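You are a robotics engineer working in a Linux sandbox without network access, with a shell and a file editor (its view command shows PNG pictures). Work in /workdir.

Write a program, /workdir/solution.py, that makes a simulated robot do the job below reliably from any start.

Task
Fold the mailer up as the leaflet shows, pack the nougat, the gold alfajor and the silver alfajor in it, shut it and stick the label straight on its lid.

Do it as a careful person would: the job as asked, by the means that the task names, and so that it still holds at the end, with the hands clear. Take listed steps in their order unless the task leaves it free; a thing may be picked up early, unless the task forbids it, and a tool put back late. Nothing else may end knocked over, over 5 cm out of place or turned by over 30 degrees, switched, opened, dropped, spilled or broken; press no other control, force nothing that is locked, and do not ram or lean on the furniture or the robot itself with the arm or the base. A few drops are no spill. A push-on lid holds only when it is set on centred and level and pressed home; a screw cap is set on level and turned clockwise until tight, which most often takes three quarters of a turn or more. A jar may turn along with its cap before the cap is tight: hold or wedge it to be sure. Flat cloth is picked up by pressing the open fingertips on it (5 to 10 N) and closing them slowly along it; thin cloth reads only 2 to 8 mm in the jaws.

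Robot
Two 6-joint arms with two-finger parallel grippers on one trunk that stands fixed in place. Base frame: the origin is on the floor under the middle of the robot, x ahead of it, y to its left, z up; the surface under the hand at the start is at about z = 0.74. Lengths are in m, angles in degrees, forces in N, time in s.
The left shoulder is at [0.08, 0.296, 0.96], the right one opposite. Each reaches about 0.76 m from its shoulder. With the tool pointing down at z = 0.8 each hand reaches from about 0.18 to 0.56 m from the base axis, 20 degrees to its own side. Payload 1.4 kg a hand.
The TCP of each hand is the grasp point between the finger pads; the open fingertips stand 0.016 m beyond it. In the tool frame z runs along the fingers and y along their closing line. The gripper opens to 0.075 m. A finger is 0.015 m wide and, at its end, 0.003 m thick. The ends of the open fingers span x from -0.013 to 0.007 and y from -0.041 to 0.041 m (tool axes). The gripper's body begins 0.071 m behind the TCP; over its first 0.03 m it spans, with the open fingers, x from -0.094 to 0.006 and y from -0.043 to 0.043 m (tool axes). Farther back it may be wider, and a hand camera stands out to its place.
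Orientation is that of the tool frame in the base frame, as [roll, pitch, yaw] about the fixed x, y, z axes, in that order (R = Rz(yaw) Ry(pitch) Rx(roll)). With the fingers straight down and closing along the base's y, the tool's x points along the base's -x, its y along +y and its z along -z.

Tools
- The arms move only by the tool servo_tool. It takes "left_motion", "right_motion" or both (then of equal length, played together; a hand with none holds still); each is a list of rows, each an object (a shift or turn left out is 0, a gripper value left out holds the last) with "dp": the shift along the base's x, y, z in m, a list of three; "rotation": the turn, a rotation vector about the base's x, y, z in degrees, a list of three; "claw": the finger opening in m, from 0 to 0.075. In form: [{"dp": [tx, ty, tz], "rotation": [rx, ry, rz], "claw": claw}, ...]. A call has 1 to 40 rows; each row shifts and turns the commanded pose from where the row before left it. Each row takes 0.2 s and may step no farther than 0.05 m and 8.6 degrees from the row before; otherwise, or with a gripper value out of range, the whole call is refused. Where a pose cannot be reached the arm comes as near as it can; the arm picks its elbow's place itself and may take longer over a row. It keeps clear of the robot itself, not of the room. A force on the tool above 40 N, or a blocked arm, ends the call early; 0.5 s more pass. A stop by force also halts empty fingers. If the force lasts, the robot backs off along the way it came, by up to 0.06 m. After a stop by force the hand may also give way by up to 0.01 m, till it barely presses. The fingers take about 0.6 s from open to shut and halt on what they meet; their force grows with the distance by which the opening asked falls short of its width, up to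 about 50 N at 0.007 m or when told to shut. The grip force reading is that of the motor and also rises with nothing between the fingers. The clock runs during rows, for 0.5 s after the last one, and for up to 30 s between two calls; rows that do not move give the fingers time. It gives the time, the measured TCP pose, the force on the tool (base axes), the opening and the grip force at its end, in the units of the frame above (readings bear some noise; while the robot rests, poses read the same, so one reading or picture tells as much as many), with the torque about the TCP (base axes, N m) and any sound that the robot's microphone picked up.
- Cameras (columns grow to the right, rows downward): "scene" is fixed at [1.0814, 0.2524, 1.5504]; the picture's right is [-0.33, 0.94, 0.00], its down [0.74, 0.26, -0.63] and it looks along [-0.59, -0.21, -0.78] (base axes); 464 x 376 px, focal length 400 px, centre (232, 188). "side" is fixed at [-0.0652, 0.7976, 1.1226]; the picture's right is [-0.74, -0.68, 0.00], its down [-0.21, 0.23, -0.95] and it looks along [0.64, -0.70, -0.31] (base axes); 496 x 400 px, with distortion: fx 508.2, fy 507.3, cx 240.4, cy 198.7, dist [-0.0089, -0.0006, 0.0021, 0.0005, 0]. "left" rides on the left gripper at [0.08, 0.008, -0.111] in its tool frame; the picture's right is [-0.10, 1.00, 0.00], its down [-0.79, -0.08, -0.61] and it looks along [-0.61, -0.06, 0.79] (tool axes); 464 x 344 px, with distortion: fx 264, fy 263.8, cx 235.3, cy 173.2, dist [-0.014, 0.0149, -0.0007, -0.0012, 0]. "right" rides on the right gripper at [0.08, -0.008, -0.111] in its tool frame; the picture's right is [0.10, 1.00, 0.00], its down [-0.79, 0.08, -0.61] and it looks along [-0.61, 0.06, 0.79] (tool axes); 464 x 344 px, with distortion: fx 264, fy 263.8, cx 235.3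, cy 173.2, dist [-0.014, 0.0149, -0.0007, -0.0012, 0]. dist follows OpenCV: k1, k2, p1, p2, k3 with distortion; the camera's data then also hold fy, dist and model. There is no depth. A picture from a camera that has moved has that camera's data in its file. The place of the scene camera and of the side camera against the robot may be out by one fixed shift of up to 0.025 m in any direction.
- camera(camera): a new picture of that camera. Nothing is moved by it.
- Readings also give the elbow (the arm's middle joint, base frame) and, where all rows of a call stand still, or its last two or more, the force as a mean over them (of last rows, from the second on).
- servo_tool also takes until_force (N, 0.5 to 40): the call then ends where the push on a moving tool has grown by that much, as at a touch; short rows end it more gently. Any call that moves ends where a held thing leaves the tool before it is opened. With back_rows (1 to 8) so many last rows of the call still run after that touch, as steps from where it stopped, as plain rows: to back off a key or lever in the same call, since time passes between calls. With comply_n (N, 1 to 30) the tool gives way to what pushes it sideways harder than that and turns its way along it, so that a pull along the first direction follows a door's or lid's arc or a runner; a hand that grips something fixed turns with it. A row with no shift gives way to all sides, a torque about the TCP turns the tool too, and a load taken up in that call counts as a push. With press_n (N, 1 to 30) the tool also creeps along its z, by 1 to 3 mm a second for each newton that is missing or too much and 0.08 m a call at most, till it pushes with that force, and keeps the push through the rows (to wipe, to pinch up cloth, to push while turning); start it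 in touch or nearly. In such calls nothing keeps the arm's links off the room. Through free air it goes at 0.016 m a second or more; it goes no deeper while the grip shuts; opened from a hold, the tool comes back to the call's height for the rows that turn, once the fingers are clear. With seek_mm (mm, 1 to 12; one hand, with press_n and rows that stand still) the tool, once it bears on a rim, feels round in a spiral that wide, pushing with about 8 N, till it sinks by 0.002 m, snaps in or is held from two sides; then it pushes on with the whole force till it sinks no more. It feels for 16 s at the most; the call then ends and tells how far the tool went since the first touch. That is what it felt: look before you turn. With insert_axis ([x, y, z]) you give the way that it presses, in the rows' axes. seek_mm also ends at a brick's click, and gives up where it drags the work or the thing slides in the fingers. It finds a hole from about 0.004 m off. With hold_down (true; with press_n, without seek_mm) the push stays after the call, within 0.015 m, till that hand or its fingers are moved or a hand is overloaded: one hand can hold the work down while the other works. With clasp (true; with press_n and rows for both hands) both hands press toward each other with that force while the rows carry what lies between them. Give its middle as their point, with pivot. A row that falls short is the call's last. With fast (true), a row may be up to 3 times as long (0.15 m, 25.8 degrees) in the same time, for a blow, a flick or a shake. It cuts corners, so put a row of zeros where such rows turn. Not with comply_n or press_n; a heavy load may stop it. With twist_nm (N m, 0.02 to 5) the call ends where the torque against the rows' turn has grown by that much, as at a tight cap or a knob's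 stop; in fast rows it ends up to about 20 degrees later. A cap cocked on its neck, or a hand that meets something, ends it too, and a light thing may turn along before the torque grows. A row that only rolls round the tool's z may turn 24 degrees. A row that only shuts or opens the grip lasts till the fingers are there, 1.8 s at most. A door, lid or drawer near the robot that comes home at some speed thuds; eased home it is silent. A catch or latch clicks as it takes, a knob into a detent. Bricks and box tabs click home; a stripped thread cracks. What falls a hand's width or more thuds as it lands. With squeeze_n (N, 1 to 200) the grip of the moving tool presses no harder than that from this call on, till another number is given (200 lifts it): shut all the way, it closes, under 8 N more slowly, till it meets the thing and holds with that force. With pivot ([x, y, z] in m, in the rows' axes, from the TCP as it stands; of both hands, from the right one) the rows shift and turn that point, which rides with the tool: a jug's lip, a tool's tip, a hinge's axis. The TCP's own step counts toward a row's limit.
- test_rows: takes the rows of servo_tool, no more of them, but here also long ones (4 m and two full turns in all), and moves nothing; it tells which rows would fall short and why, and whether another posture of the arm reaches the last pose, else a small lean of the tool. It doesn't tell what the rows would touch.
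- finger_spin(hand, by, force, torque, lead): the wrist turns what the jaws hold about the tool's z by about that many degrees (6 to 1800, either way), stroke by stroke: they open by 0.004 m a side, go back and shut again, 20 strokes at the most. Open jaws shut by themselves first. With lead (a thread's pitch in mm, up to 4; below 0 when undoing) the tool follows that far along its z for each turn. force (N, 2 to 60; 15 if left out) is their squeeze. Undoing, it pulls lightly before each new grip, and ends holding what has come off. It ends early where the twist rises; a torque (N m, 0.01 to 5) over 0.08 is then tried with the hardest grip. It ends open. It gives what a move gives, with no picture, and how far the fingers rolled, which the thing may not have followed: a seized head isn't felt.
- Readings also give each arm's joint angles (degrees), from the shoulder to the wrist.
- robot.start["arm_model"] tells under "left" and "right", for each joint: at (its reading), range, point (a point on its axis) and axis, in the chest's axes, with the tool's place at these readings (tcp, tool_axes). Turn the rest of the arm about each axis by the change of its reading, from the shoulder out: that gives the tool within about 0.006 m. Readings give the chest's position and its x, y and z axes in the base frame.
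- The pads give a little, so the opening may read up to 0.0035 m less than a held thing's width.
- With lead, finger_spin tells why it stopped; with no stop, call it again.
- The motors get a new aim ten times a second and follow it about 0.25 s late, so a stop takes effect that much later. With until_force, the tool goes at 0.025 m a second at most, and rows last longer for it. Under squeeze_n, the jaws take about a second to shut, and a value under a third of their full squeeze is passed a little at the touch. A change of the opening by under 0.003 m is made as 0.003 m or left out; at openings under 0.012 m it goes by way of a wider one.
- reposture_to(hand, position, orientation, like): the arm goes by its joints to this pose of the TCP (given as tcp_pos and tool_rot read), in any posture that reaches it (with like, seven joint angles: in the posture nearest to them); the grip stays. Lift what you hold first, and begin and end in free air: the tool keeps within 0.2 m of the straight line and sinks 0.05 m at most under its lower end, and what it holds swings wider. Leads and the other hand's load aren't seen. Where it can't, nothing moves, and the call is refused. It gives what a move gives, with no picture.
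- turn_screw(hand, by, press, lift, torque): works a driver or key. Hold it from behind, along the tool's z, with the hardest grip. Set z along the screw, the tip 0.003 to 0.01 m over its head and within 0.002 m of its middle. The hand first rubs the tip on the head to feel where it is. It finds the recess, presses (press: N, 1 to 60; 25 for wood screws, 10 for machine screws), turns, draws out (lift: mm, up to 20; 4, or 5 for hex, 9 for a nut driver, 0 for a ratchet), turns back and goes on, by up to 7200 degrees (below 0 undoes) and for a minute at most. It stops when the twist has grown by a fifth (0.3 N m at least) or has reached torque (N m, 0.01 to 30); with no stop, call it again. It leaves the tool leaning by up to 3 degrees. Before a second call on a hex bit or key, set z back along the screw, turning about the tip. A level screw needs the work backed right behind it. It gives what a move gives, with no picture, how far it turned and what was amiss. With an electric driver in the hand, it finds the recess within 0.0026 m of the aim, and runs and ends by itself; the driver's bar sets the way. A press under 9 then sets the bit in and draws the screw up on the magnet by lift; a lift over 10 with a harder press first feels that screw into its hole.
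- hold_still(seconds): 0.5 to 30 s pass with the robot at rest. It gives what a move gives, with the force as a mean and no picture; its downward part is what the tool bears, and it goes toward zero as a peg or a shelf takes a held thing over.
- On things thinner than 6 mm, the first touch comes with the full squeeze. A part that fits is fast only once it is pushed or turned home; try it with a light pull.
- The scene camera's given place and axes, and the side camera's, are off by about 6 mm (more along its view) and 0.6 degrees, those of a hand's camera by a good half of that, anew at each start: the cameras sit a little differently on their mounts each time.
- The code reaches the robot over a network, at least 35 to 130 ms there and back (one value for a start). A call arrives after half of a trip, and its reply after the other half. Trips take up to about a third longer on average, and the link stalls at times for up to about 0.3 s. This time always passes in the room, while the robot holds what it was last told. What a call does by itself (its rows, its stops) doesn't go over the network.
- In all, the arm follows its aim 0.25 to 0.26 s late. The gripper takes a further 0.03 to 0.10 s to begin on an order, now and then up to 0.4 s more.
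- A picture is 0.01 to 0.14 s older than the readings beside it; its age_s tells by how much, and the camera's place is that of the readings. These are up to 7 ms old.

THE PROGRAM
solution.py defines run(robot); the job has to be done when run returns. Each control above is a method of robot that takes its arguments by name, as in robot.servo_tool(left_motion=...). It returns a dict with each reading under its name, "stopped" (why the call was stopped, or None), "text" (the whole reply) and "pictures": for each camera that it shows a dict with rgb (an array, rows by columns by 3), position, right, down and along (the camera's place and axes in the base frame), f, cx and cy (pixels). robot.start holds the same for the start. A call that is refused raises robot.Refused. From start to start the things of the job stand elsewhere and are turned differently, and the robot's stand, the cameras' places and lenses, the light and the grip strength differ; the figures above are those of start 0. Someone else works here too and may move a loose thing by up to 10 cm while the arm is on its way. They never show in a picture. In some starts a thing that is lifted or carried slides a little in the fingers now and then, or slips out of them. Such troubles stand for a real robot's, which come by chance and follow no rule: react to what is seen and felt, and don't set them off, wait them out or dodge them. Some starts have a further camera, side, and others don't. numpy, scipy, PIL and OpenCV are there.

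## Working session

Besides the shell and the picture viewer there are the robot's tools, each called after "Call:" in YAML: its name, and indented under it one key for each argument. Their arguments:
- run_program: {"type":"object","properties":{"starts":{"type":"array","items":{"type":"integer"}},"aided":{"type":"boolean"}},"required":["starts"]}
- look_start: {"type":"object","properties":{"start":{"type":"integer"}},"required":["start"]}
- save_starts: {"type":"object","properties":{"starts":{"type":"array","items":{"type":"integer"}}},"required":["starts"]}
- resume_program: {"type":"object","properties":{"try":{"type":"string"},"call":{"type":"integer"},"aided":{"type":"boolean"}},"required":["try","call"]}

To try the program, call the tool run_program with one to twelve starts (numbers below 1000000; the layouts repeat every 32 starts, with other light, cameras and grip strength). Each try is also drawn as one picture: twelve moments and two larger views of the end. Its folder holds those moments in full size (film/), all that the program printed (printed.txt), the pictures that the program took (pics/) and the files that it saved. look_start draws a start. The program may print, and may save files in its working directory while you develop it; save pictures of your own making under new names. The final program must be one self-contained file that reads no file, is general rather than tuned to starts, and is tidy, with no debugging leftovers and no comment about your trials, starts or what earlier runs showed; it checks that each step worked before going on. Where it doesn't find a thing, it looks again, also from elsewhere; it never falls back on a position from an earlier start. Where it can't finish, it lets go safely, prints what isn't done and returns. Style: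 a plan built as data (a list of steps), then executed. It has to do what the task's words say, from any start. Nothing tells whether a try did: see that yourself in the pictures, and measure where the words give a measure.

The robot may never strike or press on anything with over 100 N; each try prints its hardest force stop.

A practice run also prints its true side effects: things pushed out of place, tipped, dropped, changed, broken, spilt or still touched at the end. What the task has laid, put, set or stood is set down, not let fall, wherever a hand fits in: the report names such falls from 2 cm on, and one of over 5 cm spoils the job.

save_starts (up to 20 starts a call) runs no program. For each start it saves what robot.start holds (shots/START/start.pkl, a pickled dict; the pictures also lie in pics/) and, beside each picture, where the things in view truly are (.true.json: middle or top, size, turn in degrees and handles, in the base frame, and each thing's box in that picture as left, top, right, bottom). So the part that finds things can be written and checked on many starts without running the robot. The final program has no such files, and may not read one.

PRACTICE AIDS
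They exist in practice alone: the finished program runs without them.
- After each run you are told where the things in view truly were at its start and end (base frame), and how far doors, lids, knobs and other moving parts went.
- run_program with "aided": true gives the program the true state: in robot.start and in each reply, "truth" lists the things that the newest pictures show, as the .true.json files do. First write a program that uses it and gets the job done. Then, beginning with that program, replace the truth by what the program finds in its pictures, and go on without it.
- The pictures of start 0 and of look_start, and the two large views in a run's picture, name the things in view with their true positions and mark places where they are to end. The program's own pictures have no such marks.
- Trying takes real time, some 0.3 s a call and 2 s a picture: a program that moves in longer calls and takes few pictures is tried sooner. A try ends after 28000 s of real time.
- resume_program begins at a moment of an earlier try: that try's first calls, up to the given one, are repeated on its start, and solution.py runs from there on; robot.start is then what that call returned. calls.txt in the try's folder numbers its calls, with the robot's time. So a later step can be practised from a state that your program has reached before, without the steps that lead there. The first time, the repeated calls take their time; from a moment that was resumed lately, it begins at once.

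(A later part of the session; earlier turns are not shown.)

```bash
cd /workdir && cat src/d_robot.py src/g_job.py src/m_plan.py
```

```text
# ---------------------------------------------------------------- the robot

TIP = 0.016
FRICTION = np.radians([0.41, 0.32, 0.48, 1.0, 0.92, 0.93])
FRICTION_PER_LOAD = np.radians([0, 0.14, 0.13, 0.14, 0, 0])
SCATTER = np.radians([0.12, 0.2, 0.3, 0.3, 0.15, 0.15])
BACKLASH = np.radians([0.13, 0.10, 0.06, 0.17, 0.12, 0.14])
STIFFNESS = vec(80, 80, 80, 10, 10, 10)
ROW_TIME = 0.2


class Unfinished(Exception):
    """A step could not be done."""


class Stop:
    """A point of a hand's path: its pose, its jaw opening, the force that it exerts at a spot of the tool,
    and what its fingers may touch. The pose may be an array of candidates."""

    def __init__(self, tool, claw=None, force=(0, 0, 0), touch=(), spot=(0, 0, TIP)):
        self.tool, self.claw, self.force, self.touch, self.spot = tool, claw, np.asarray(force, float), touch, spot

    def load(self):
        return np.r_[self.force, self.spot]

    def but(self, shift=(0, 0, 0), **changes):
        other = copy.copy(self)
        other.__dict__.update(changes)
        other.tool = pose(other.tool[..., :3, 3] + shift, other.tool[..., :3, :3])
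        return other

    def carried(self, motion):
        return self.but(tool=motion @ self.tool)

    def back(self, distance):
        """Drawn back along the fingers, without force."""
        return self.but(self.tool[..., :3, 2] * -np.asarray(distance)[..., None], force=np.zeros(3))


class Hand:
    """One arm: what its motors read, where it was told to be, and where its tool truly is."""

    def __init__(self, name, start):
        self.name, self.side = name, SIDES[name]
        self.chain = Chain(start["arm_model"][name], np.array(start["chest position"]))
        self.offset = np.zeros(6)
        self.lean = np.zeros(6)
        self.habit = np.tile([1.0, 0.0], (6, 1))
        self.habit_doubt = np.tile(np.diag([0.15, math.radians(0.25)]) ** 2, (6, 1, 1))
        self.calibrated, self.adrift, self.carries, self.grip = False, False, None, None
        self.read(start)
        self.aim = self.reading.copy()
        self.goal = self.tool()
        self.claw, self.load, self.touch = self.opening, np.zeros(6), ()
        self.mount = self.nominal_mount = inv(self.reading) @ View(start["pictures"][name]).given

    def read(self, reply):
        name = self.name
        turn = Rotation.from_euler("xyz", reply[name + "_tool_rot"], degrees=True).as_matrix()
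        self.reading = pose(reply[name + "_tcp_pos"], turn)
        self.motor = self.chain.inverse(self.reading, np.radians(reply[name + "_joint angles"])[Chain.JOINTS], rounds=3)[0]
        self.opening, self.squeeze = float(reply[name + "_grip_width"]), float(reply[name + "_grip_force"])
        self.wrench = np.r_[reply[name + "_contact_force"], reply[name + "_torque"]]  #dev

    def joints(self):
        return self.motor + self.offset - BACKLASH * self.lean

    def tool(self):
        return self.chain.forward(self.joints())

    def limits(self, spare=0.0):
        low = self.chain.low + self.offset + 0.035
        low[2] = max(low[2], math.radians(21))
        return low + spare, self.chain.high + self.offset - 0.035 - spare

    def solve(self, target, seed=None, spare=0.0):
        """True joint angles for a pose, and by how much it is missed; spare keeps them off their limits."""
        limits = self.limits(spare)
        return self.chain.inverse(target, np.clip(self.chain.postures(target)[0], *limits) if seed is None else seed, limits)

    def band(self, q):
        return FRICTION + FRICTION_PER_LOAD * np.abs(self.chain.load(q))

    def lead(self, q, lean):
        """How far a command has to be ahead of the motors to keep them going that way."""
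        return self.habit[:, 0] * self.band(q) * lean + self.habit[:, 1]

    def asked(self):
        return self.chain.inverse(self.aim, self.motor)[0]

    def learn(self, moved):
        """Adapts the friction's size and bias to how far the joints trail after a move through free air."""
        miss = self.asked() - self.motor - self.lead(self.motor, self.lean)
        for j, band in enumerate(self.band(self.motor)):
            if moved[j] and abs(miss[j]) < 0.02:
                slope = vec(band * self.lean[j], 1)
                spread = self.habit_doubt[j] @ slope
                gain = spread / (slope @ spread + SCATTER[j] ** 2)
                self.habit[j] += gain * miss[j]
                self.habit_doubt[j] -= 0.9 * np.outer(gain, spread)

    def held(self):
        """The stop at which the hand was last told to stay."""
        return Stop(self.goal, self.claw, self.load[:3], self.touch, self.load[3:])

    def command(self, q, lean, load):
        """The pose to ask for, so that the joints rest at q when they come from the side of lean and exert the load."""
        jac, tool = self.chain.jacobian(q)
        torques = jac.T @ np.r_[load[:3], np.cross(tool[:3, :3] @ load[3:], load[:3])]
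        wanted = q - self.offset + BACKLASH * lean + self.lead(q, lean) + torques / STIFFNESS
        return self.chain.forward(np.clip(wanted, self.chain.low + 0.006, self.chain.high - 0.006))

    def push(self):
        """The force that the tool exerts, as far as the joints' lag shows it while they move."""
        torque = STIFFNESS * (self.asked() - self.motor - self.lead(self.motor, self.lean))
        weight = 1 / (STIFFNESS * SCATTER)
        return np.linalg.lstsq(self.chain.jacobian(self.motor)[0][:3].T * weight[:, None], torque * weight, rcond=None)[0]


def between(a, b, share):
    return nudge(a, gap(a, b) * share)


def row_of(step):
    return {"dp": step[:3].tolist(), "rotation": np.degrees(step[3:]).tolist()}


class Rig:
    """Moves the hands along paths of true tool poses and takes pictures whose poses are corrected."""

    def __init__(self, robot):
        self.robot = robot
        self.hands = {name: Hand(name, robot.start) for name in SIDES}
        self.left, self.right = self.hands["left"], self.hands["right"]
        self.fixed = [name for name in ("scene", "side") if name in robot.start["pictures"]]
        self.fixed_pose = {}
        self.card_green = {}
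        self.clicks = 0
        self.reply = robot.start  #dev

    def take(self, reply):
        self.reply = reply  #dev
        self.clicks += sum(line.count("click") for line in reply["text"].split("\n") if line.startswith("heard"))
        for hand in self.hands.values():
            hand.read(reply)
        return reply

    def play(self, commands, claws=None, **options):
        """Sends commanded poses, one a row, as many for each hand. Tells whether all rows ran."""
        rows = {hand: [] for hand in commands}
        last = {hand: hand.aim for hand in commands}
        for k in range(len(next(iter(commands.values())))):
            steps = {hand: gap(last[hand], poses[k]) for hand, poses in commands.items()}
            parts = int(max(max(np.linalg.norm(d[:3]) / 0.048, np.linalg.norm(d[3:]) / 0.145) for d in steps.values())) + 1
            for hand, d in steps.items():
                for _ in range(parts):
                    row = row_of(d / parts)
                    if claws and hand in claws:
                        hand.claw = row["claw"] = float(np.clip(claws[hand][k], 0, 0.075))
                    rows[hand].append(row)
                last[hand] = commands[hand][k]
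        count = len(next(iter(rows.values())))
        for first in range(0, count, 40):
            motions = {hand.name + "_motion": part[first:first + 40] for hand, part in rows.items()}
            reply = self.take(self.robot.servo_tool(**motions, **options))
            if reply["stopped"] or "out of reach" in reply["text"]:
                trace("cut short", reply["stopped"], [line for line in reply["text"].split("\n") if "reach" in line])  #dev
                self.recover(commands)
                return False
        for hand in commands:
            hand.aim = last[hand]
        return True

    def allows(self, hand, commands):
        """Whether the robot finds that these commanded poses keep clear of itself."""
        poses = [hand.aim] + commands[::-(len(commands) // 40 + 1)][::-1]
        reply = self.robot.test_rows(**{hand.name + "_motion": [row_of(gap(*pair)) for pair in zip(poses, poses[1:])]})
        return "would meet" not in reply["text"]

    def anchor(self, hand):
        """Commands the pose where the hand is, so that its aim is known again."""
        hand.aim, hand.goal, hand.load = hand.reading.copy(), hand.tool(), np.zeros(6)
        turn = Rotation.from_matrix(hand.aim[:3, :3]).as_euler("xyz", degrees=True)
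        try:
            self.take(self.robot.reposture_to(hand=hand.name, position=hand.aim[:3, 3].tolist(), orientation=turn.tolist()))
            hand.adrift = False
        except self.robot.Refused:
            trace("anchor refused")  #dev
            hand.adrift = True

    def recover(self, moved):
        """A call that ends early resets the aims of both hands. A hand that was only bearing down takes up its load again."""
        for hand in self.hands.values():
            held = hand.held()
            self.anchor(hand)
            if hand not in moved and held.force.any():
                self.move({hand: held}, 0.05, jaws=False)

    def follow(self, tracks, rest=1, jaws=True, probe=False, **options):
        """Runs tracks of rows (true joint angles, opening, load), leading each joint by its friction; with probe, only if the robot allows."""
        commands, claws = {}, {}
        for hand, track in tracks.items():
            track = track + track[-1:] * rest
            lean, before, commands[hand] = hand.lean.copy(), hand.joints(), []
            for q, _, load in track:
                moving = np.abs(q - before) > 0.002
                lean = np.where(moving, np.sign(q - before), lean)
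                before = np.where(moving, q, before)
                commands[hand].append(hand.command(q, lean, load))
            if probe and not self.allows(hand, commands[hand]):
                return False
            claws[hand] = [claw for _, claw, _ in track]
            hand.lean, hand.goal, hand.load = lean, hand.chain.forward(track[-1][0]), track[-1][2]
        return self.play(commands, claws if jaws else None, **options)

    def move(self, paths, speed=0.12, free=False, **options):
        """Takes each hand through its stops: on straight lines, or by its joints where free."""
        paths = {hand: path if isinstance(path, list) else [path] for hand, path in paths.items()}
        legs = max(len(path) for path in paths.values())
        tracks = {hand: [] for hand in paths}
        at = {}
        for hand in paths:
            begin = hand.held() if hand.load[:3].any() else Stop(hand.tool(), hand.claw)
            at[hand] = (begin, hand.solve(begin.tool, hand.joints())[0])
        for leg in range(legs):
            ends, count = {}, 1
            for hand, path in paths.items():
                (begin, q), end = at[hand], path[min(leg, len(path) - 1)]
                q_end = hand.solve(end.tool, None if free else q)[0]
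                miss = np.linalg.norm(gap(hand.chain.forward(q_end), end.tool) * (1, 1, 1, 0.1, 0.1, 0.1))  #dev
                if miss > 0.002:  #dev
                    trace("miss", hand.name, round(miss, 4), np.degrees(q_end).round())  #dev
                ends[hand] = (end.but(claw=begin.claw if end.claw is None else end.claw), q_end)
                way = gap(begin.tool, end.tool)
                way = max(np.linalg.norm(way[:3]), 0.2 * np.linalg.norm(way[3:]), 0.2 * np.abs(q_end - q).max())
                count = max(count, math.ceil(way / (speed * ROW_TIME)), math.ceil(np.linalg.norm(end.force - begin.force) / 4))
            shares = np.arange(1, count + 1) / count
            if leg == legs - 1 and speed > 0.05:
                shares = np.r_[shares[:-1], 1 - 0.45 / count, 1 - 0.12 / count, 1]
            for hand in paths:
                (begin, q), (end, q_end) = at[hand], ends[hand]
                for share in shares:
                    q = at[hand][1] + (q_end - at[hand][1]) * share if free else hand.solve(between(begin.tool, end.tool, share), q)[0]
                    claw = begin.claw + (end.claw - begin.claw) * (np.clip(2.5 * share - 1, 0, 1) if free else share)
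                    tracks[hand].append((q, claw, begin.load() + (end.load() - begin.load()) * share))
                at[hand] = (end, q)
        for hand, path in paths.items():
            hand.touch = path[-1].touch
        done = self.follow(tracks, **options)
        if done and free:
            for hand, track in tracks.items():
                hand.learn(np.abs(track[-1][0] - track[-6:][0][0]) > 0.03)
        return done

    def insist(self, paths, speed, **options):
        """A move that is taken up again if it was cut short."""
        return self.move(paths, speed, **options) or self.move(paths, speed, **options)

    def grip(self, hand, opening, **options):
        """Moves the jaws alone."""
        self.play({hand: [hand.aim] * 3}, {hand: [opening] * 3}, **options)

    def wait(self, seconds):
        self.take(self.robot.hold_still(seconds=seconds))

    def settle(self, hands, within=0.001, tries=3):
        """Corrects what friction has left between the hands and their goals."""
        for _ in range(tries):
            off = [h for h in hands if np.linalg.norm(gap(h.tool(), h.goal)[:3]) > within]
            if not off:
                return
            commands = {}
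            for hand in off:
                error = hand.solve(hand.goal, hand.joints())[0] - hand.joints()
                wrong = np.abs(error) > 0.0015
                turning = wrong & (error * hand.lean <= 0)
                hand.lean = np.where(turning, np.sign(error), hand.lean)
                lead, needed = hand.asked() - hand.motor, hand.lead(hand.motor, hand.lean)
                lead = np.where(turning, needed + 2 * BACKLASH * hand.lean, np.where(wrong, (lead + needed) / 2, lead))
                wanted = np.clip(hand.motor + lead + error * wrong, hand.chain.low + 0.006, hand.chain.high - 0.006)
                commands[hand] = [hand.chain.forward(wanted)] * 2
            self.play(commands)

    def view(self, name, picture=None):
        """A picture from a camera, with its best known pose and the robot marked as hiding what it covers."""
        view = View(picture or self.robot.camera(camera=name)["pictures"][name])
        own = self.hands.get(name)
        if own:
            view.motor, view.lean = own.motor.copy(), own.lean.copy()
            points, axes, tool = own.chain.frames(own.joints())
            camera = tool @ own.mount
            jac = np.vstack([np.cross(axes, camera[:3, 3] - points).T, axes.T])
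            doubt = np.radians([0.12, 0.12, 0.15, 0.2, 0.2, 0.25] if own.calibrated else [1.5, 1.5, 1.5, 2, 2, 4])
            floor = [0.0005] * 3 + [0.001] * 3 if own.calibrated else [0.004] * 3 + [0.005] * 3
            view.expect(camera, jac @ np.diag(doubt ** 2) @ jac.T + np.diag(floor) ** 2)
< truncated lines 298-374 >
...ow_find(self, name, score, top)  #dev
        if score > self.SURE and name == "label":
            self.label, self.fixtures["label feeder"] = top, (top @ pose((0.041, 0, -look.top / 2)), vec(0.06, 0.06, look.top / 2))
        elif score > self.SURE:
            self.things[name] = Thing(name, top @ pose(-EZ * look.top / 2))
        return score > self.SURE

    def find(self, name):
        """Looks for the label or a thing where it last was, and failing that all over the table."""
        last = self.label if name == "label" else self.things[name].frame
        if not (self.seek(name, self.views(), last[:3, 3], (0.13, 0.13)) or self.seek(name, survey(self.rig, self.park()))):
            raise Unfinished(f"the {name} is not to be seen")

    def rest(self, thing, place):
        """The frame, in that of the mailer, in which a thing comes to lie when it is let down at a place in the box."""
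        under = [other.frame[2, 3] + other.halves[2] for other in self.packed.values()
                 if distances(vec(*place[:2, 3], other.frame[2, 3]), {other: (other.frame, other.halves)})[0] < thing.halves[1] - 0.01]
        return pose((*place[:2, 3], max(under + [CARD / 2]) + thing.halves[2]), rot(EZ, yaw_of(place)))

    def check_grip(self, hand, undisturbed=True):
        """If a hand has lost what it carried, lifts it clear, looks where the thing has got to and raises Unfinished."""
        if hand.carries and not undisturbed:
            self.rig.wait(2.0)
        if hand.carries is None or hand.carries.fits(hand.opening):
            return
        name, place, hand.carries = hand.carries.name, hand.tool() @ hand.grip, None
        self.rig.move({hand: Stop(hand.goal, 0.02).but(EZ * max(TABLE + 0.13 - hand.goal[2, 3], 0))}, 0.08, squeeze_n=200)
        if name != "label":
            self.retrieve(name, place[:2, 3])
        raise Unfinished(f"the {name} slips from the fingers")

    def retrieve(self, name, place):
        """Finds a thing that fell at a place. If that was over the box and it is not on the table, it lies in the box, at a height that is not counted on."""
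        height = LOOKS[name].halves[2]
        self.things[name] = Thing(name, pose((*place, TABLE + height)))
        margin = 0 if self.seek(name, survey(self.rig, self.park())) else 0.06
        u, v, _ = apply(inv(self.mailer.frame), self.things[name].frame[:3, 3])
        if abs(u) < HALF_DEPTH + margin and abs(v) < HALF_WIDTH + margin:
            self.packed[name] = Thing(self.things.pop(name).name, pose((u, v, -height)))

    def follow(self, motion):
        """Takes the mailer to have slid over the table with a hand."""
        frame = motion @ self.mailer.frame
        self.mailer = Mailer(lying(*frame[:2, 3], yaw_of(frame)), self.mailer.angles)

    def look(self, unsure=None, shift=0.006, turn=2.0, reach=16):
        """Brings the mailer's place and creases up to date; unsure gives creases and the angles that they may have."""
        views = self.views()

        def fitted(mailer, *doubts):
            slack = {name: 2.5 for name in NAMES[1:] if abs(mailer[name]) > 1}
            for name, angles in (unsure or {}).items():
                expected, slack[name] = mailer[name], 8
                mailer = min((mailer.folded({name: angle}) for angle in [expected, *angles]),
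                             key=lambda shape: mismatch(views, shape) + 3e-6 * abs(shape[name] - expected))
            return Fit([copy.copy(view) for view in views], mailer, *doubts[:2], slack).run(doubts[2])

        fit = fitted(self.mailer, shift, turn, reach)
        if fit.share() < 0.45:
            trace("  relocating", fit.agreement)  #dev
            fit = max(fit, fitted(relocated(views, self.mailer), 0.012, 4, 24), key=Fit.share)
        self.mailer = fit.mailer
        report(self, fit)  #dev
        return fit

    def go(self, hand, stop, caution):
        """Takes one hand to a stop through free air. Tells whether it got there."""
        rig, way = self.rig, route(hand, stop, self.other(hand), {**self.solids(), **solids_of(self.mailer)}, caution)
        there = bool(way) and rig.move({hand: way}, 0.25, free=True, probe=True, jaws=hand.carries is None)
        if there and hand.adrift:
            rig.anchor(hand)
            rig.move({hand: stop}, 0.05, jaws=False)
        self.check_grip(hand, there)
        return there

    def travel(self, stops):
        """Takes the hands to these stops through free air, one after the other."""
        waiting = list(stops)
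        for caution in (0, 1, 1, 2, 0):
            waiting = [hand for hand in waiting if not self.go(hand, stops[hand], caution)]
            if not waiting:
                return
            aside = self.other(waiting[0])
            if caution and aside not in self.kept and self.go(aside, parked(aside), 0):
                waiting += [aside] if aside in stops and aside not in waiting else []
        raise Unfinished("no free way for the hands")

    def play(self, script, phases, speed, **options):
        """Runs the moments of these phases."""
        moments = [moment for moment in script if moment.phase in phases.split()]
        if phases in STEPWISE and len(moments) > 1:  #dev
            return all([self.play([moment], phases, speed, **options) for moment in moments])  #dev
        paths = {hand: [] for moment in moments for hand in moment.stops}
        for moment in moments:
            for hand, path in paths.items():
                path.append(moment.stops.get(hand, path[-1] if path else hand.held()))
        done = self.rig.move(paths, speed, **options)
        show_move(self, phases, paths)  #dev
        return done

    def plan(self, action):
        """The best way of doing an action: its tightness, its parameters and its hands."""
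        plans = []
        for way in action.ways(self):
            plans.append((*choose(lambda p: judge(action.script(self, p, *way), self.solids(action.ignores), self.kept), action.ranges(self, *way)), way))
            if plans[-1][1] < 0.65:
                break
        show_plan(self, action, plans, *min(plans, key=lambda plan: plan[0]))  #dev
        return min(plans, key=lambda plan: plan[0])[1:]

    def approach(self, action):
        """Plans an action, takes the hands to its start and looks again, until the plan still holds. Returns its script and its way."""
        for _ in range(4):
            worst, p, way = self.plan(action)
            if worst > 1.4:
                worst, p, way = self.plan(action)
            if worst > 1.4:
                raise Unfinished("the hands cannot get at it")
            starts = action.script(self, p, *way)[0].stops
            idle = [hand for hand in self.rig.hands.values() if hand not in starts and hand not in self.kept]
            self.travel({**{hand: parked(hand) for hand in idle if np.linalg.norm(gap(hand.goal, parked(hand).tool)) > 0.01}, **starts})
            action.look(self)
            script = action.script(self, p, *way)
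            if all(np.linalg.norm(gap(hand.goal, stop.tool) * (1, 1, 1, 0.1, 0.1, 0.1)) < 0.028 for hand, stop in script[0].stops.items()):
                return script, way
        raise Unfinished("things do not stay where they were seen")


class Action:
    """A step of the plan. It is performed until it is done, in one of its ways and with parameters chosen from its ranges."""

    tries, ignores = 3, ()

    def ways(self, job):
        return [()]

    def look(self, job):
        job.look()

    def perform(self, job):
        script, way = job.approach(self)
        self.run(job, script, *way)


def execute(job, step):
    for _ in range(step.tries):
        if step.done(job):
            return
        step.perform(job)
    if not step.done(job):
        raise Unfinished(f"the step {type(step).__name__} did not work")


class Calibrate(Action):
    """Finds the flat blank and uses it as the measure for both arms and all cameras."""

    tries, glanced = 4, False

    def done(self, job):
        return bool(job.rounds) and np.linalg.norm(gap(job.rounds[-1][0], job.mailer.frame)[:3]) < 0.045

    def perform(self, job):
        rig, hands = job.rig, list(job.rig.hands.values())
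        if job.mailer is None:
            views, self.glanced = survey(rig, hands) if self.glanced else job.views(), True
            frame = find_blank(views, TABLE + CARD / 2)
            if frame is None:
                return
            job.mailer = Fit(views, Mailer(frame), 0.03, 5).run().mailer
        seen, blank = [], job.mailer
        for hand in hands:
            rig.move({job.other(hand): parked(job.other(hand))}, 0.25, free=True)
            seen.append(sightings(rig, hand, blank))
        rig.move({hand: parked(hand) for hand in hands}, 0.25, free=True)
        rounds = job.rounds[-1:] + [(blank.frame, seen[0] + seen[1])]
        found, frame, misfit = solve_offsets(rig, rounds) if min(map(len, seen)) >= 3 else (None, None, np.inf)
        if misfit > 3:
            job.mailer, job.rounds = None, []
            return
        for hand, (offset, change) in found.items():
            hand.offset, hand.mount, hand.calibrated = offset, hand.mount @ change, True
        job.mailer, job.rounds, rig.fixed_pose = Mailer(lying(*frame[:2, 3], yaw_of(frame))), rounds, {}
        view = rig.view(rig.fixed[0])
        fit = Fit([view], job.mailer).run()
        trace(view.name, fit.agreement)  #dev
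        rig.fixed_pose[view.name] = (view.pose, fit.covariance[-6:, -6:] * 0.3 + np.diag([0.0002] * 6) ** 2)
        tie_truth(job)  #dev


class Survey(Action):
    """Finds the label on its feeder, the things to pack, the leaflet and the table's edges."""

    def done(self, job):
        return job.label is not None and len(job.things) == 3

    def perform(self, job):
        views = survey(job.rig, job.park())
        for name in LOOKS:
            job.seek(name, views)
        for view in views:
            view.hide_solids(solid for name, solid in job.fixtures.items() if name == "label feeder")
        job.corner, leaflet = find_bounds(views)
        trace("bounds", job.corner, leaflet)  #dev
        job.fixtures["leaflet"] = (pose((*leaflet, TABLE), rot(EY, 27)) @ pose((0.05, -0.21, 0.15)), vec(0.05, 0.21, 0.15))


# ---------------------------------------------------------------- the plan

def span(side, *values):
    return sorted(SIDES[side] * value for value in values)


def front_ear(side):
    name, spot = side + " front ear", ((-0.108, -0.102, -0.095), span(side, 0.1, 0.108, 0.118))
    return [Carry(name, None, spot, span(side, -50, 0, 20), (0, 25), {name: FULL_FOLD}, 72, Press("base", (-0.03, 0.04), (-0.2, 0.2)))]


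def back_ear(side):
    name, spot = side + " back ear", ((0.075, 0.088, 0.105), span(side, 0.095, 0.1, 0.105))
    return [Pry(name, None, (0.075, 0.085, 0.098), (56, 46, 38), 40), Carry(name, None, spot, span(side, -135, -90, -45), (22, 32), {name: FULL_FOLD}, 72)]


def back_wall(peak, enough, keep):
    """The left hand raises the back wall by its ear."""
    spot = ((0.085, 0.095, 0.105), (0.098, 0.103, 0.11))
    return Carry("left back ear", "left", spot, (-150, -45), (0,), {"back": peak, "left back ear": 88}, enough, keep=keep)


def packing(name, side, place):
    return [Move(Shift(wanted=(name, side))), Drag(name, side), Pick(name, side), Put(name, side, place)]


def plan():
    """The job's stages in their order, each with its steps."""
    return [
        ("find the mailer and the things round it", [Calibrate(), Survey()]),
        ("draw the blank within reach", [Slide(), Calibrate()]),
        ("fold the front wall up", [Slide(8), Beforehand(back_ear("right"), {"front": 80, "right front ear": 80}),
                                    Pry("front", None, (0.025, 0.04, 0.06), (48, 40, 32), 42),
                                    Carry("front", "right left", ((-0.105, -0.09, -0.08), (-0.06, 0.06)), (-65, 0, 65), (22, 32), {"front": FULL_FOLD}, 72)]),
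        ("crease the ears", [Slide(8), *front_ear("left"), *front_ear("right"), *back_ear("right"), *back_ear("left")]),
        ("fold the back wall up and roll the right side wall in", [Hold("right", Press("base", (-0.04, 0.03), (-0.22, -0.14))), back_wall(62, 22, False),
                                                                   back_wall(91, 80, True), Release("right"), Roll("right"), Release()]),
        ("roll the left side wall in", [Keep("right"), Shift((0.39, 0.165, 0), slack=4), Roll("left")]),
        ("bring the box before the robot", [Keep(), Shift(wanted=("nougat", "left")), Release()]),
        ("pack the nougat", packing("nougat", "left", (0.004, -0.036))),
        ("pack the gold alfajor", packing("gold alfajor", "right", (0.004, 0.022))),
        ("pack the silver alfajor", packing("silver alfajor", "right", (0.004, 0.022))),
        ("crease the flap", [Move(Shift()), Keep("right", (-0.025, -0.015, 0), (30, 45, 55), [Flap.PEAK]), Shift(), Flap(), Release()]),
        ("crease the wings", [Move(Shift()), Wings()]),
        ("lead the wings into the box", [Move(Shift()), Enter()]),
        ("tuck the flap in and shut the lid", [Tuck()]),
        ("lay the label on the lid", [Inspect(), Peel(), Stick()]),
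        ("press the label on", [Smooth()]),
    ]


def carry_out(job, steps, tries=3):
    """Executes the steps of a stage in their order. After a mishap the hands let go of the mailer and the stage starts over with a fresh look."""
    try:
        for step in steps:
            execute(job, step)
    except Unfinished:
        if tries == 1:
            raise
        start_over(job)
        carry_out(job, steps, tries - 1)


def start_over(job):
    execute(job, Release())
    if job.rounds:
        job.park()
        job.look(shift=0.02, turn=5, reach=32)


def stand_clear(job):
    """Sets down what the hands still carry, lets go of the mailer and parks the hands."""
    rig = job.rig
    for hand in rig.hands.values():
        if hand.carries:
            place = hand.carries.frame
            job.travel({hand: Stop(place @ inv(hand.grip)).but(EZ * 0.06)})
            rig.move({hand: Stop(hand.goal).but(-EZ * 0.058)}, 0.04, jaws=False)
            hand.carries = None
        if hand in job.kept or hand.goal[2, 3] < TABLE + 0.12:
            rig.move({hand: Stop(hand.goal)}, 0.05, jaws=False)
            rig.grip(hand, hand.opening + 0.012, squeeze_n=200)
            rig.move({hand: Stop(hand.goal).but(EZ * 0.07)}, 0.06)
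    job.kept = []
    if job.mailer:
        job.park()


def run(robot):
    job, stages = Job(Rig(robot)), plan()
    try:
        while stages:
            carry_out(job, stages[0][1])
            stages.pop(0)
    except (Unfinished, robot.Refused) as trouble:
        print(f"Stopped, as {trouble}. Not done: {'; '.join(name for name, _ in stages)}.")
    try:
        stand_clear(job)
    except (Unfinished, robot.Refused) as trouble:
        print(f"The hands are not parked, as {trouble}.")
```

```bash
cd /workdir && cat /tmp/roll.sh; cat lg.sh; for s in 192 193 194 195 197 198 201 202 203 205 215 222; do echo "#### $s"; grep -n -i "unfinished\|force stop\|stopped\|restart\|start over" runs/075_start$s/log.txt | cut -c1-200 | head -12; done
```

```text
#!/bin/bash
# roll.sh RUN STEP MAXLINES
./lg.sh $1 $2 $2 all | grep -v -E "test_rows|^  close shut" | awk '/^  press/{n++; last=$0; if(n==1)print; next} {if(n>1)print last" (x"n")"; n=0; print}' | sed -E 's/tip under lift push roll/ROLL/; s/ \[[-0-9. ]+\] ([lr] off)/ \1/' | head -${3:-30}
#!/bin/bash
# lg.sh RUN FROMSTEP TOSTEP [all]
f=/workdir/runs/$1/log.txt
awk -v a=$2 -v b=$3 '/^STEP /{on=($2>=a && $2<=b)} on' $f | grep -v -E "^== saved|^cut short|^left \[|^right \[|^scene \[|^calibration" | { if [ -z "$4" ]; then grep -v -E "^  (down|press|near|opening|leave|ease|up|dwell|around|shut|fold|roll) "; else cat; fi; } | sed -E 's/ hold (u|v|heading|pitch|roll)=[-0-9.e]+//g; s/  look \[[^]]*\]/ L/; s/ cost [0-9.]+//; s/ (f|Lfe|Rfe|Lbe|Rbe) 8[0-5]\/(8[0-5]|\?)//g; s/ (f|Lfe|Rfe|Lbe|Rbe)8[0-5]//g; s/ Rlidw1 / /; s/, 0\.74[12]\]/]/' | cut -c1-180
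#### 192
244:   [348 servo_tool] stopped in row 8 (right hand): the force on the tool passed its limit at 40 N (the readings are from after the stop); the commanded pose is now the measured one
245:cut short stopped in row 8 (right hand): the force on the tool passed its limit at 40 N (the readings are from after the stop); the commanded pose is now the measured one []
347:UNFINISHED 23 the step Roll did not work
416:UNFINISHED 23 the step Roll did not work
505:UNFINISHED 23 the step Roll did not work
#### 193
142:   [231 servo_tool] stopped in row 1 (left hand): the held thing left the tool; the commanded pose is now the measured one
143:cut short stopped in row 1 (left hand): the held thing left the tool; the commanded pose is now the measured one []
#### 194
82:   [145 servo_tool] stopped in row 3 (right hand): the held thing left the tool; the commanded pose is now the measured one
83:cut short stopped in row 3 (right hand): the held thing left the tool; the commanded pose is now the measured one []
254:   [380 servo_tool] stopped in row 40 (left hand): the arm was blocked; the commanded pose is now the measured one
255:cut short stopped in row 40 (left hand): the arm was blocked; the commanded pose is now the measured one []
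#### 195
108:   [158 servo_tool] stopped in row 6 (left hand): the force on the tool passed its limit at 40 N (the readings are from after the stop); the commanded pose is now the measured one
109:cut short stopped in row 6 (left hand): the force on the tool passed its limit at 40 N (the readings are from after the stop); the commanded pose is now the measured one []
118:UNFINISHED 11 the hands cannot get at it
134:UNFINISHED 11 the hands cannot get at it
149:UNFINISHED 11 the hands cannot get at it
#### 197
51:   [82 servo_tool] stopped in row 10 (left hand): the held thing left the tool; the commanded pose is now the measured one
52:cut short stopped in row 10 (left hand): the held thing left the tool; the commanded pose is now the measured one []
53:   [84 reposture_to] stopped (left hand): the held thing left the tool; the commanded pose is now the measured one
227:   [322 servo_tool] stopped in row 8 (right hand): the arm was blocked; the commanded pose is now the measured one
228:cut short stopped in row 8 (right hand): the arm was blocked; the commanded pose is now the measured one []
229:   [326 servo_tool] stopped in row 8 (right hand): the arm was blocked; the commanded pose is now the measured one
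230:cut short stopped in row 8 (right hand): the arm was blocked; the commanded pose is now the measured one []
395:   [501 servo_tool] stopped in row 4 (right hand): the held thing left the tool; the commanded pose is now the measured one
396:cut short stopped in row 4 (right hand): the held thing left the tool; the commanded pose is now the measured one []
405:UNFINISHED 37 the step Pick did not work
#### 198
71:   [110 servo_tool] stopped in row 9 (left hand): the held thing left the tool; the commanded pose is now the measured one
72:cut short stopped in row 9 (left hand): the held thing left the tool; the commanded pose is now the measured one []
151:   [224 servo_tool] stopped in row 2 (left hand): the held thing left the tool; the commanded pose is now the measured one
152:cut short stopped in row 2 (left hand): the held thing left the tool; the commanded pose is now the measured one []
479:UNFINISHED 23 the step Roll did not work
786:UNFINISHED 23 the step Roll did not work
1037:UNFINISHED 23 the step Roll did not work
#### 201
439:UNFINISHED 23 the step Roll did not work
679:UNFINISHED 23 the step Roll did not work
908:UNFINISHED 23 the step Roll did not work
#### 202
19:   [50 servo_tool] stopped in row 6 (left hand): the force on the tool passed its limit at 40 N (the readings are from after the stop); the commanded pose is now the measured one
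20:cut short stopped in row 6 (left hand): the force on the tool passed its limit at 40 N (the readings are from after the stop); the commanded pose is now the measured one []
414:   [609 servo_tool] stopped in row 10 (right hand): the held thing left the tool; the commanded pose is now the measured one
415:cut short stopped in row 10 (right hand): the held thing left the tool; the commanded pose is now the measured one []
#### 203
236:   [377 hold_still] stopped (left hand): the force on the tool passed its limit at 40 N (the readings are from after the stop); the commanded pose is now the measured one
253:   [398 servo_tool] stopped in row 2 (left hand): the force on the tool passed its limit at 40 N (the readings are from after the stop); the commanded pose is now the measured one
254:cut short stopped in row 2 (left hand): the force on the tool passed its limit at 40 N (the readings are from after the stop); the commanded pose is now the measured one ["left hand out of reach, 
390:UNFINISHED 23 the step Roll did not work
441:UNFINISHED 23 the step Roll did not work
508:UNFINISHED 23 the step Roll did not work
#### 205
270:UNFINISHED 19 the step Roll did not work
353:   [489 servo_tool] stopped in row 5 (right hand): the held thing left the tool; the commanded pose is now the measured one
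354:cut short stopped in row 5 (right hand): the held thing left the tool; the commanded pose is now the measured one []
384:UNFINISHED 19 the hands cannot get at it
457:UNFINISHED 19 the step Roll did not work
#### 215
61:   [98 servo_tool] stopped in row 10 (left hand): the held thing left the tool; the commanded pose is now the measured one
62:cut short stopped in row 10 (left hand): the held thing left the tool; the commanded pose is now the measured one []
265:   [369 servo_tool] stopped in row 8 (left hand): the force on the tool passed its limit at 40 N (the readings are from after the stop); the commanded pose is now the measured one
266:cut short stopped in row 8 (left hand): the force on the tool passed its limit at 40 N (the readings are from after the stop); the commanded pose is now the measured one []
477:UNFINISHED 48 the step Tuck did not work
535:UNFINISHED 48 the step Tuck did not work
547:UNFINISHED 48 the hands cannot get at it
#### 222
169:   [266 servo_tool] stopped in row 18 (left hand): the held thing left the tool; the commanded pose is now the measured one
170:cut short stopped in row 18 (left hand): the held thing left the tool; the commanded pose is now the measured one []
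393:UNFINISHED 23 the step Roll did not work
588:UNFINISHED 23 the step Roll did not work
735:UNFINISHED 23 the step Roll did not work
```

```bash
cd /workdir && for s in 192 198; do echo "#### $s"; /tmp/roll.sh 075_start$s 23 70 | grep -v "^  key" | cut -c1-170 | head -45; done
```

```text
#### 192
STEP 23 Roll
PLAN Roll  ['left', 30] worst 1.02 3 low u=0.00729 u=0.0254 low pitch=25 pitch=47 low roll=60 roll=47.9 call 376
 L err -0.5 -1.4 1.0 Rt 90/86 Ri 90/94
  ROLL l off[-8 2 -6] F[ 1.4 1.8 -1.9] r off[ 0 -1 -1] F[ -0.5  0.4 -10.1] Li46 Lt99 Ri94 Rt86 M[0.368, 0.199] 7
  sq 0.0204 7 l off[-12  1 -13] F[-3.1 0.8 8.5] Li66 Lt97 Ri93 M[0.364, 0.206, 0.745] 8
  sq 0.0198 7 l off[-10  3 -12] F[-4.1 0.1 9.5] Li70 Lt94 Ri93 M[0.363, 0.207, 0.746] 9
  sq 0.0192 8 l off[ -9  4 -11] F[-3.6 -0.2 8.5] Li73 Ri93 M[0.362, 0.208, 0.746] 9
  sq 0.0184 7 l off[ -8  5 -12] F[-5.1 -0.4 11.1] Li79 Lt87 M[0.36, 0.209, 0.746] 10
  sq 0.0164 8 l off[ -8  5 -10] F[-3.1 -0.7 7.6] Lt81 M[0.36, 0.209, 0.746] 10
  sq 0.0160 6 l off[ -6  6 -11] F[-5.9 -0.7 12. ] Lt80 M[0.361, 0.209, 0.745] 9
  sq 0.0140 6 l off[-6 6 -9] F[-4. -0.8 8.7] Li97 Lt74 M[0.361, 0.209, 0.745] 9
  sq 0.0122 4 l off[ -8  7 -10] F[-3.4 -1.  8.4] Li104 Lt71 M[0.36, 0.209, 0.745] 9
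  leave   l off[ 1 3 -1] F[-2. -0.7 3.1] Lbe86 Li59 Lo51 Lt55 M[0.362, 0.207] 8
 L err -0.3 -0.3 0.0 Lbe 88/86 Lo -0/51 Lt -0/55 Li -0/59 Ri 90/92
PLAN Roll  ['left', 30] worst 0.89 3 low u=0.00896 u=0.0252 low pitch=24.6 pitch=47 low roll=46.1 roll=47.3 call 421
 L err -0.3 0.4 1.1 Ri 90/93
  ROLL l off[31 6 32] F[ 4.2 -1.6 -13. ] r off[-1 3 -1] F[-0.7 -0.5 -9.9] Li48 Lo49 Lt69 Ri93 M[0.366, 0.205] 7
  sq 0.0006 0 l off[25 -3 19] F[-5.4 -0.1 2.8] Li61 Lo33 Lt62 Ri93 M[0.362, 0.204] 9
  leave   l off[ 1 0 -1] F[-1.3 -0.2 1.9] Li61 Llidw-1 Lt56 Ri93 M[0.364, 0.205] 8
 L err -0.2 0.1 -0.1 b 85/? Lbe 88/84 Lt -0/56 Li -0/61 Ri 90/93
PLAN Roll  ['left', 30] worst 1.02 3 low u=0.0103 u=0.0295 low pitch=24 pitch=44.5 low roll=60 roll=47.5 call 436
 L err -0.6 -0.2 0.4 b 85/86 Lt -0/56 Ri 90/93
  ROLL l off[29 12 27] F[ 2.2 -2.2 -10.4] r off[ 1 3 -2] F[-0.8 -0.2 -9.3] Li51 Llidw-0 Lo40 Lt69 Ri93 M[0.367, 0.205] 8
  sq 0.0160 4 l off[24 -1 19] F[-2.6 -0.8 -0.5] Li55 Llidw-0 Lo41 Lt60 Ri93 M[0.365, 0.205] 9
  sq 0.0132 6 l off[24 -1 17] F[-3.4 -0.8 1.2] Li57 Llidw-1 Lo40 Lt59 Ri93 M[0.364, 0.205] 9
  sq 0.0108 21 l off[24 -1 18] F[-3.1 -0.9 0.3] Li57 Llidw-2 Lo40 Lt59 Ri93 M[0.363, 0.206] 9
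  sq 0.0000 39 l off[23 -2 18] F[-2.1 -0.3 -0.7] Li62 Llidw-1 Lo36 lid-1 Ri93 M[0.363, 0.206] 9
  leave   l off[ 2 -1 0] F[-0.8 -0.2 2.1] Li61 Llidw-2 Lt56 Ri93 Rt87 M[0.366, 0.207] 7
 L err -0.3 0.0 0.4 b 85/? Lbe 88/84 Lt -0/56 Li -0/61 Rt 92/87 Ri 91/93
UNFINISHED 23 the step Roll did not work
STEP 23 Roll
PLAN Roll  ['left', 30] worst 0.86 3 low u=0.0106 u=0.0289 low pitch=24.7 pitch=44.6 low roll=60 roll=48.5 call 484
 L err 0.0 -1.8 0.6 b 86/87 Lt -0/56 Rt 93/86 Ri 92/94
  ROLL l off[26 8 27] F[ 7.  -1.9 -15.7] r off[-2 -1 -3] F[-0.5 0.1 -9.9] Lbe95 Li53 Llidw-1 Lo43 Lt67 Ri94 Rt86 M[0.367, 0.203] 8
  sq 0.0166 7 l off[20 0 16] F[-1.5 -0.9 -1.2] Li55 Llidw-1 Lo41 Lt61 Ri94 Rt86 M[0.364, 0.204] 9
  sq 0.0156 6 l off[19 1 13] F[-2.9 -0.6 1.6] Li58 Llidw-3 Lo42 Lt61 Ri94 Rt86 M[0.362, 0.205] 10
  sq 0.0164 6 l off[18 1 12] F[-3.1 -0.8 2.1] Lbe93 Li59 Llidw-2 Lo43 Lt61 Ri94 Rt86 M[0.361, 0.206] 10
  sq 0.0148 5 l off[18 1 12] F[-3.5 -0.8 2.5] Li60 Llidw-2 Lo41 Lt61 Ri95 Rt86 M[0.362, 0.207] 10
#### 198
STEP 23 Roll
PLAN Roll  ['left', 30] worst 1.01 3 low u=0.00967 u=0.025 low pitch=22.8 pitch=47 low roll=60 roll=49.5 call 385
 L err -0.9 -3.4 1.1
  ROLL l off[-6 -1 -3] F[ 3.5 1.8 -4.5] r off[-2 -1 -2] F[ -0.1  0.9 -10.1] Li43 Lt99 M[0.378, 0.196] 8
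  sq 0.0185 7 l off[-9 -1 -9] F[-1.7 1.2 5.4] Li66 Lt97 M[0.376, 0.198] 9
  sq 0.0182 8 l off[-7 -1 -8] F[-1.4 0.5 4.3] Li67 Lt96 M[0.376, 0.199, 0.743] 9
  sq 0.0166 6 l off[-8 1 -8] F[0.2 0.2 2.8] Li81 Lt85 M[0.375, 0.2, 0.743] 9
   [406 servo_tool] heard: click, click
  sq 0.0091 20 l off[-7 3 -6] F[ 0.8 -0.1 1.3] Li100 Lt80 M[0.375, 0.2] 9
  sq 0.0094 8 l off[-4 4 -5] F[-0.5 -0.8 2.2] Li99 Lt81 Rt93 M[0.375, 0.201] 9
   [411 servo_tool] left hand out of reach, approached as far as the arm can: row 6 (row 6: the arm would meet the robot's body; short by 0.013 m and 2.0 degrees)
  press 6 l off[-14  4 -7] F[ 9.5  1.1 -27.5]  M[0.375, 0.2] 8
  press 6 l off[-12  2 -7] F[ 8.  1. -25.2]  M[0.376, 0.199] 7 (x10)
  sq 0.0091 27 l off[-4 2 -5] F[-2.1 -0.4 3.5]  M[0.375, 0.2, 0.744] 8
  sq 0.0096 6 l off[-2 2 -4] F[-2.7 -0.2 4.4]  M[0.375, 0.2, 0.744] 8
   [434 servo_tool] left hand out of reach, approached as far as the arm can: row 6 (row 6: the arm would meet the robot's body; short by 0.013 m and 2.0 degrees)
  press 6 l off[-14  3 -7] F[ 9.  1.1 -26.7] Li87 Lt93 M[0.375, 0.199] 8
  press 6 l off[-11  3 -7] F[ 7.5  0.9 -24.4] Li87 Lt93 M[0.376, 0.199] 7 (x10)
  sq 0.0090 29 l off[-2 2 -4] F[-2.2 -0.3 4.2] Lt93 Rt93 M[0.376, 0.199, 0.743] 8
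  leave   l off[0 0 0] F[ 0.3 -0.1 -0.2]  M[0.377, 0.198] 8
  relocating [(123, 184), (31, 75), (13, 107)]
 L err -3.8 -0.1 -0.8 Lo -0/90 Lt -0/92 Li -0/88 Rt 90/92
PLAN Roll  ['left', 30] worst 0.91 3 low u=0.0119 u=0.0264 low pitch=21.2 pitch=47 low roll=60 roll=48.6 call 460
  relocating [(111, 256), (99, 186), (32, 108)]
 L err -2.3 1.7 1.2 Rt 90/92
  ROLL l off[-8 10 -7] F[-0.2 0.1 0.3] r off[-3 -1 -3] F[ 0.2 0.9 -9.8] Rt93 M[0.377, 0.196] 8
  sq 0.0091 27 l off[-3 -2 -5] F[-3.1 0.8 5.5] Ri87 Rt93 M[0.374, 0.198] 9
  sq 0.0091 26 l off[ 0 -1 -2] F[-3.2 0.4 4.5] Ri87 Rt93 M[0.373, 0.199] 9
  sq 0.0096 6 l off[ 0 0 -4] F[-4.3 0.5 6.7] Ri87 Rt93 M[0.372, 0.2] 9
   [478 servo_tool] left hand out of reach, approached as far as the arm can: row 4 (row 4: the arm would meet the robot's body; short by 0.003 m and 1.0 degrees)
   [482 servo_tool] left hand out of reach, approached as far as the arm can: row 5 (row 5: the arm would meet the robot's body; short by 0.012 m and 2.0 degrees)
  press 5 l off[3 0 2] F[-3.9 -0.5 3.2] Lt93 Rt93 M[0.372, 0.199] 9
  press 5 l off[3 0 2] F[-4. -0.5 3.4] Lt93 Ri87 Rt93 M[0.372, 0.199] 9 (x10)
  sq 0.0092 22 l off[ 1 -1 -2] F[-4.1 0.3 5.5] Ri87 Rt94 M[0.372, 0.2] 9
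  sq 0.0096 6 l off[ 1 -1 -2] F[-2.7 0.1 4.1] Ri87 Rt94 M[0.373, 0.2] 9
   [504 servo_tool] left hand out of reach, approached as far as the arm can: row 4 (row 4: the arm would meet the robot's body; short by 0.003 m and 1.0 degrees)
   [508 servo_tool] left hand out of reach, approached as far as the arm can: row 5 (row 5: the arm would meet the robot's body; short by 0.012 m and 2.0 degrees)
  press 6 l off[ 4 -1 3] F[-6.6 -0.8 7. ] Li86 Lt94 Ri87 Rt93 M[0.373, 0.199] 8
  press 5 l off[ 3 -2 3] F[-6.1 -0.6 6.5] Li86 Lt94 Ri87 Rt93 M[0.372, 0.199] 8 (x10)
  sq 0.0091 29 l off[-1 -2 -2] F[-1.5 0.4 2.6] Li86 Lt94 Ri87 Rt94 M[0.372, 0.199, 0.743] 8
  sq 0.0092 25 l off[-1 -1 -2] F[-1.3 0.4 2.2] Lt93 Ri87 Rt94 M[0.371, 0.2, 0.744] 9
  sq 0.0092 23 l off[ 0 -1 -1] F[-0.8 -0.  1.4] Ri87 Rt94 M[0.37, 0.201, 0.744] 9
  leave   l off[ 0 1 -1] F[-0.6 -0.1 1. ] Ri87 Rt94 M[0.371, 0.198] 8
  relocating [(85, 158), (21, 79), (20, 104)]
 L err -3.7 1.9 1.1 Lo -0/90 Lt -0/91 Li -0/88 Rt 90/94 Ri 90/87
```

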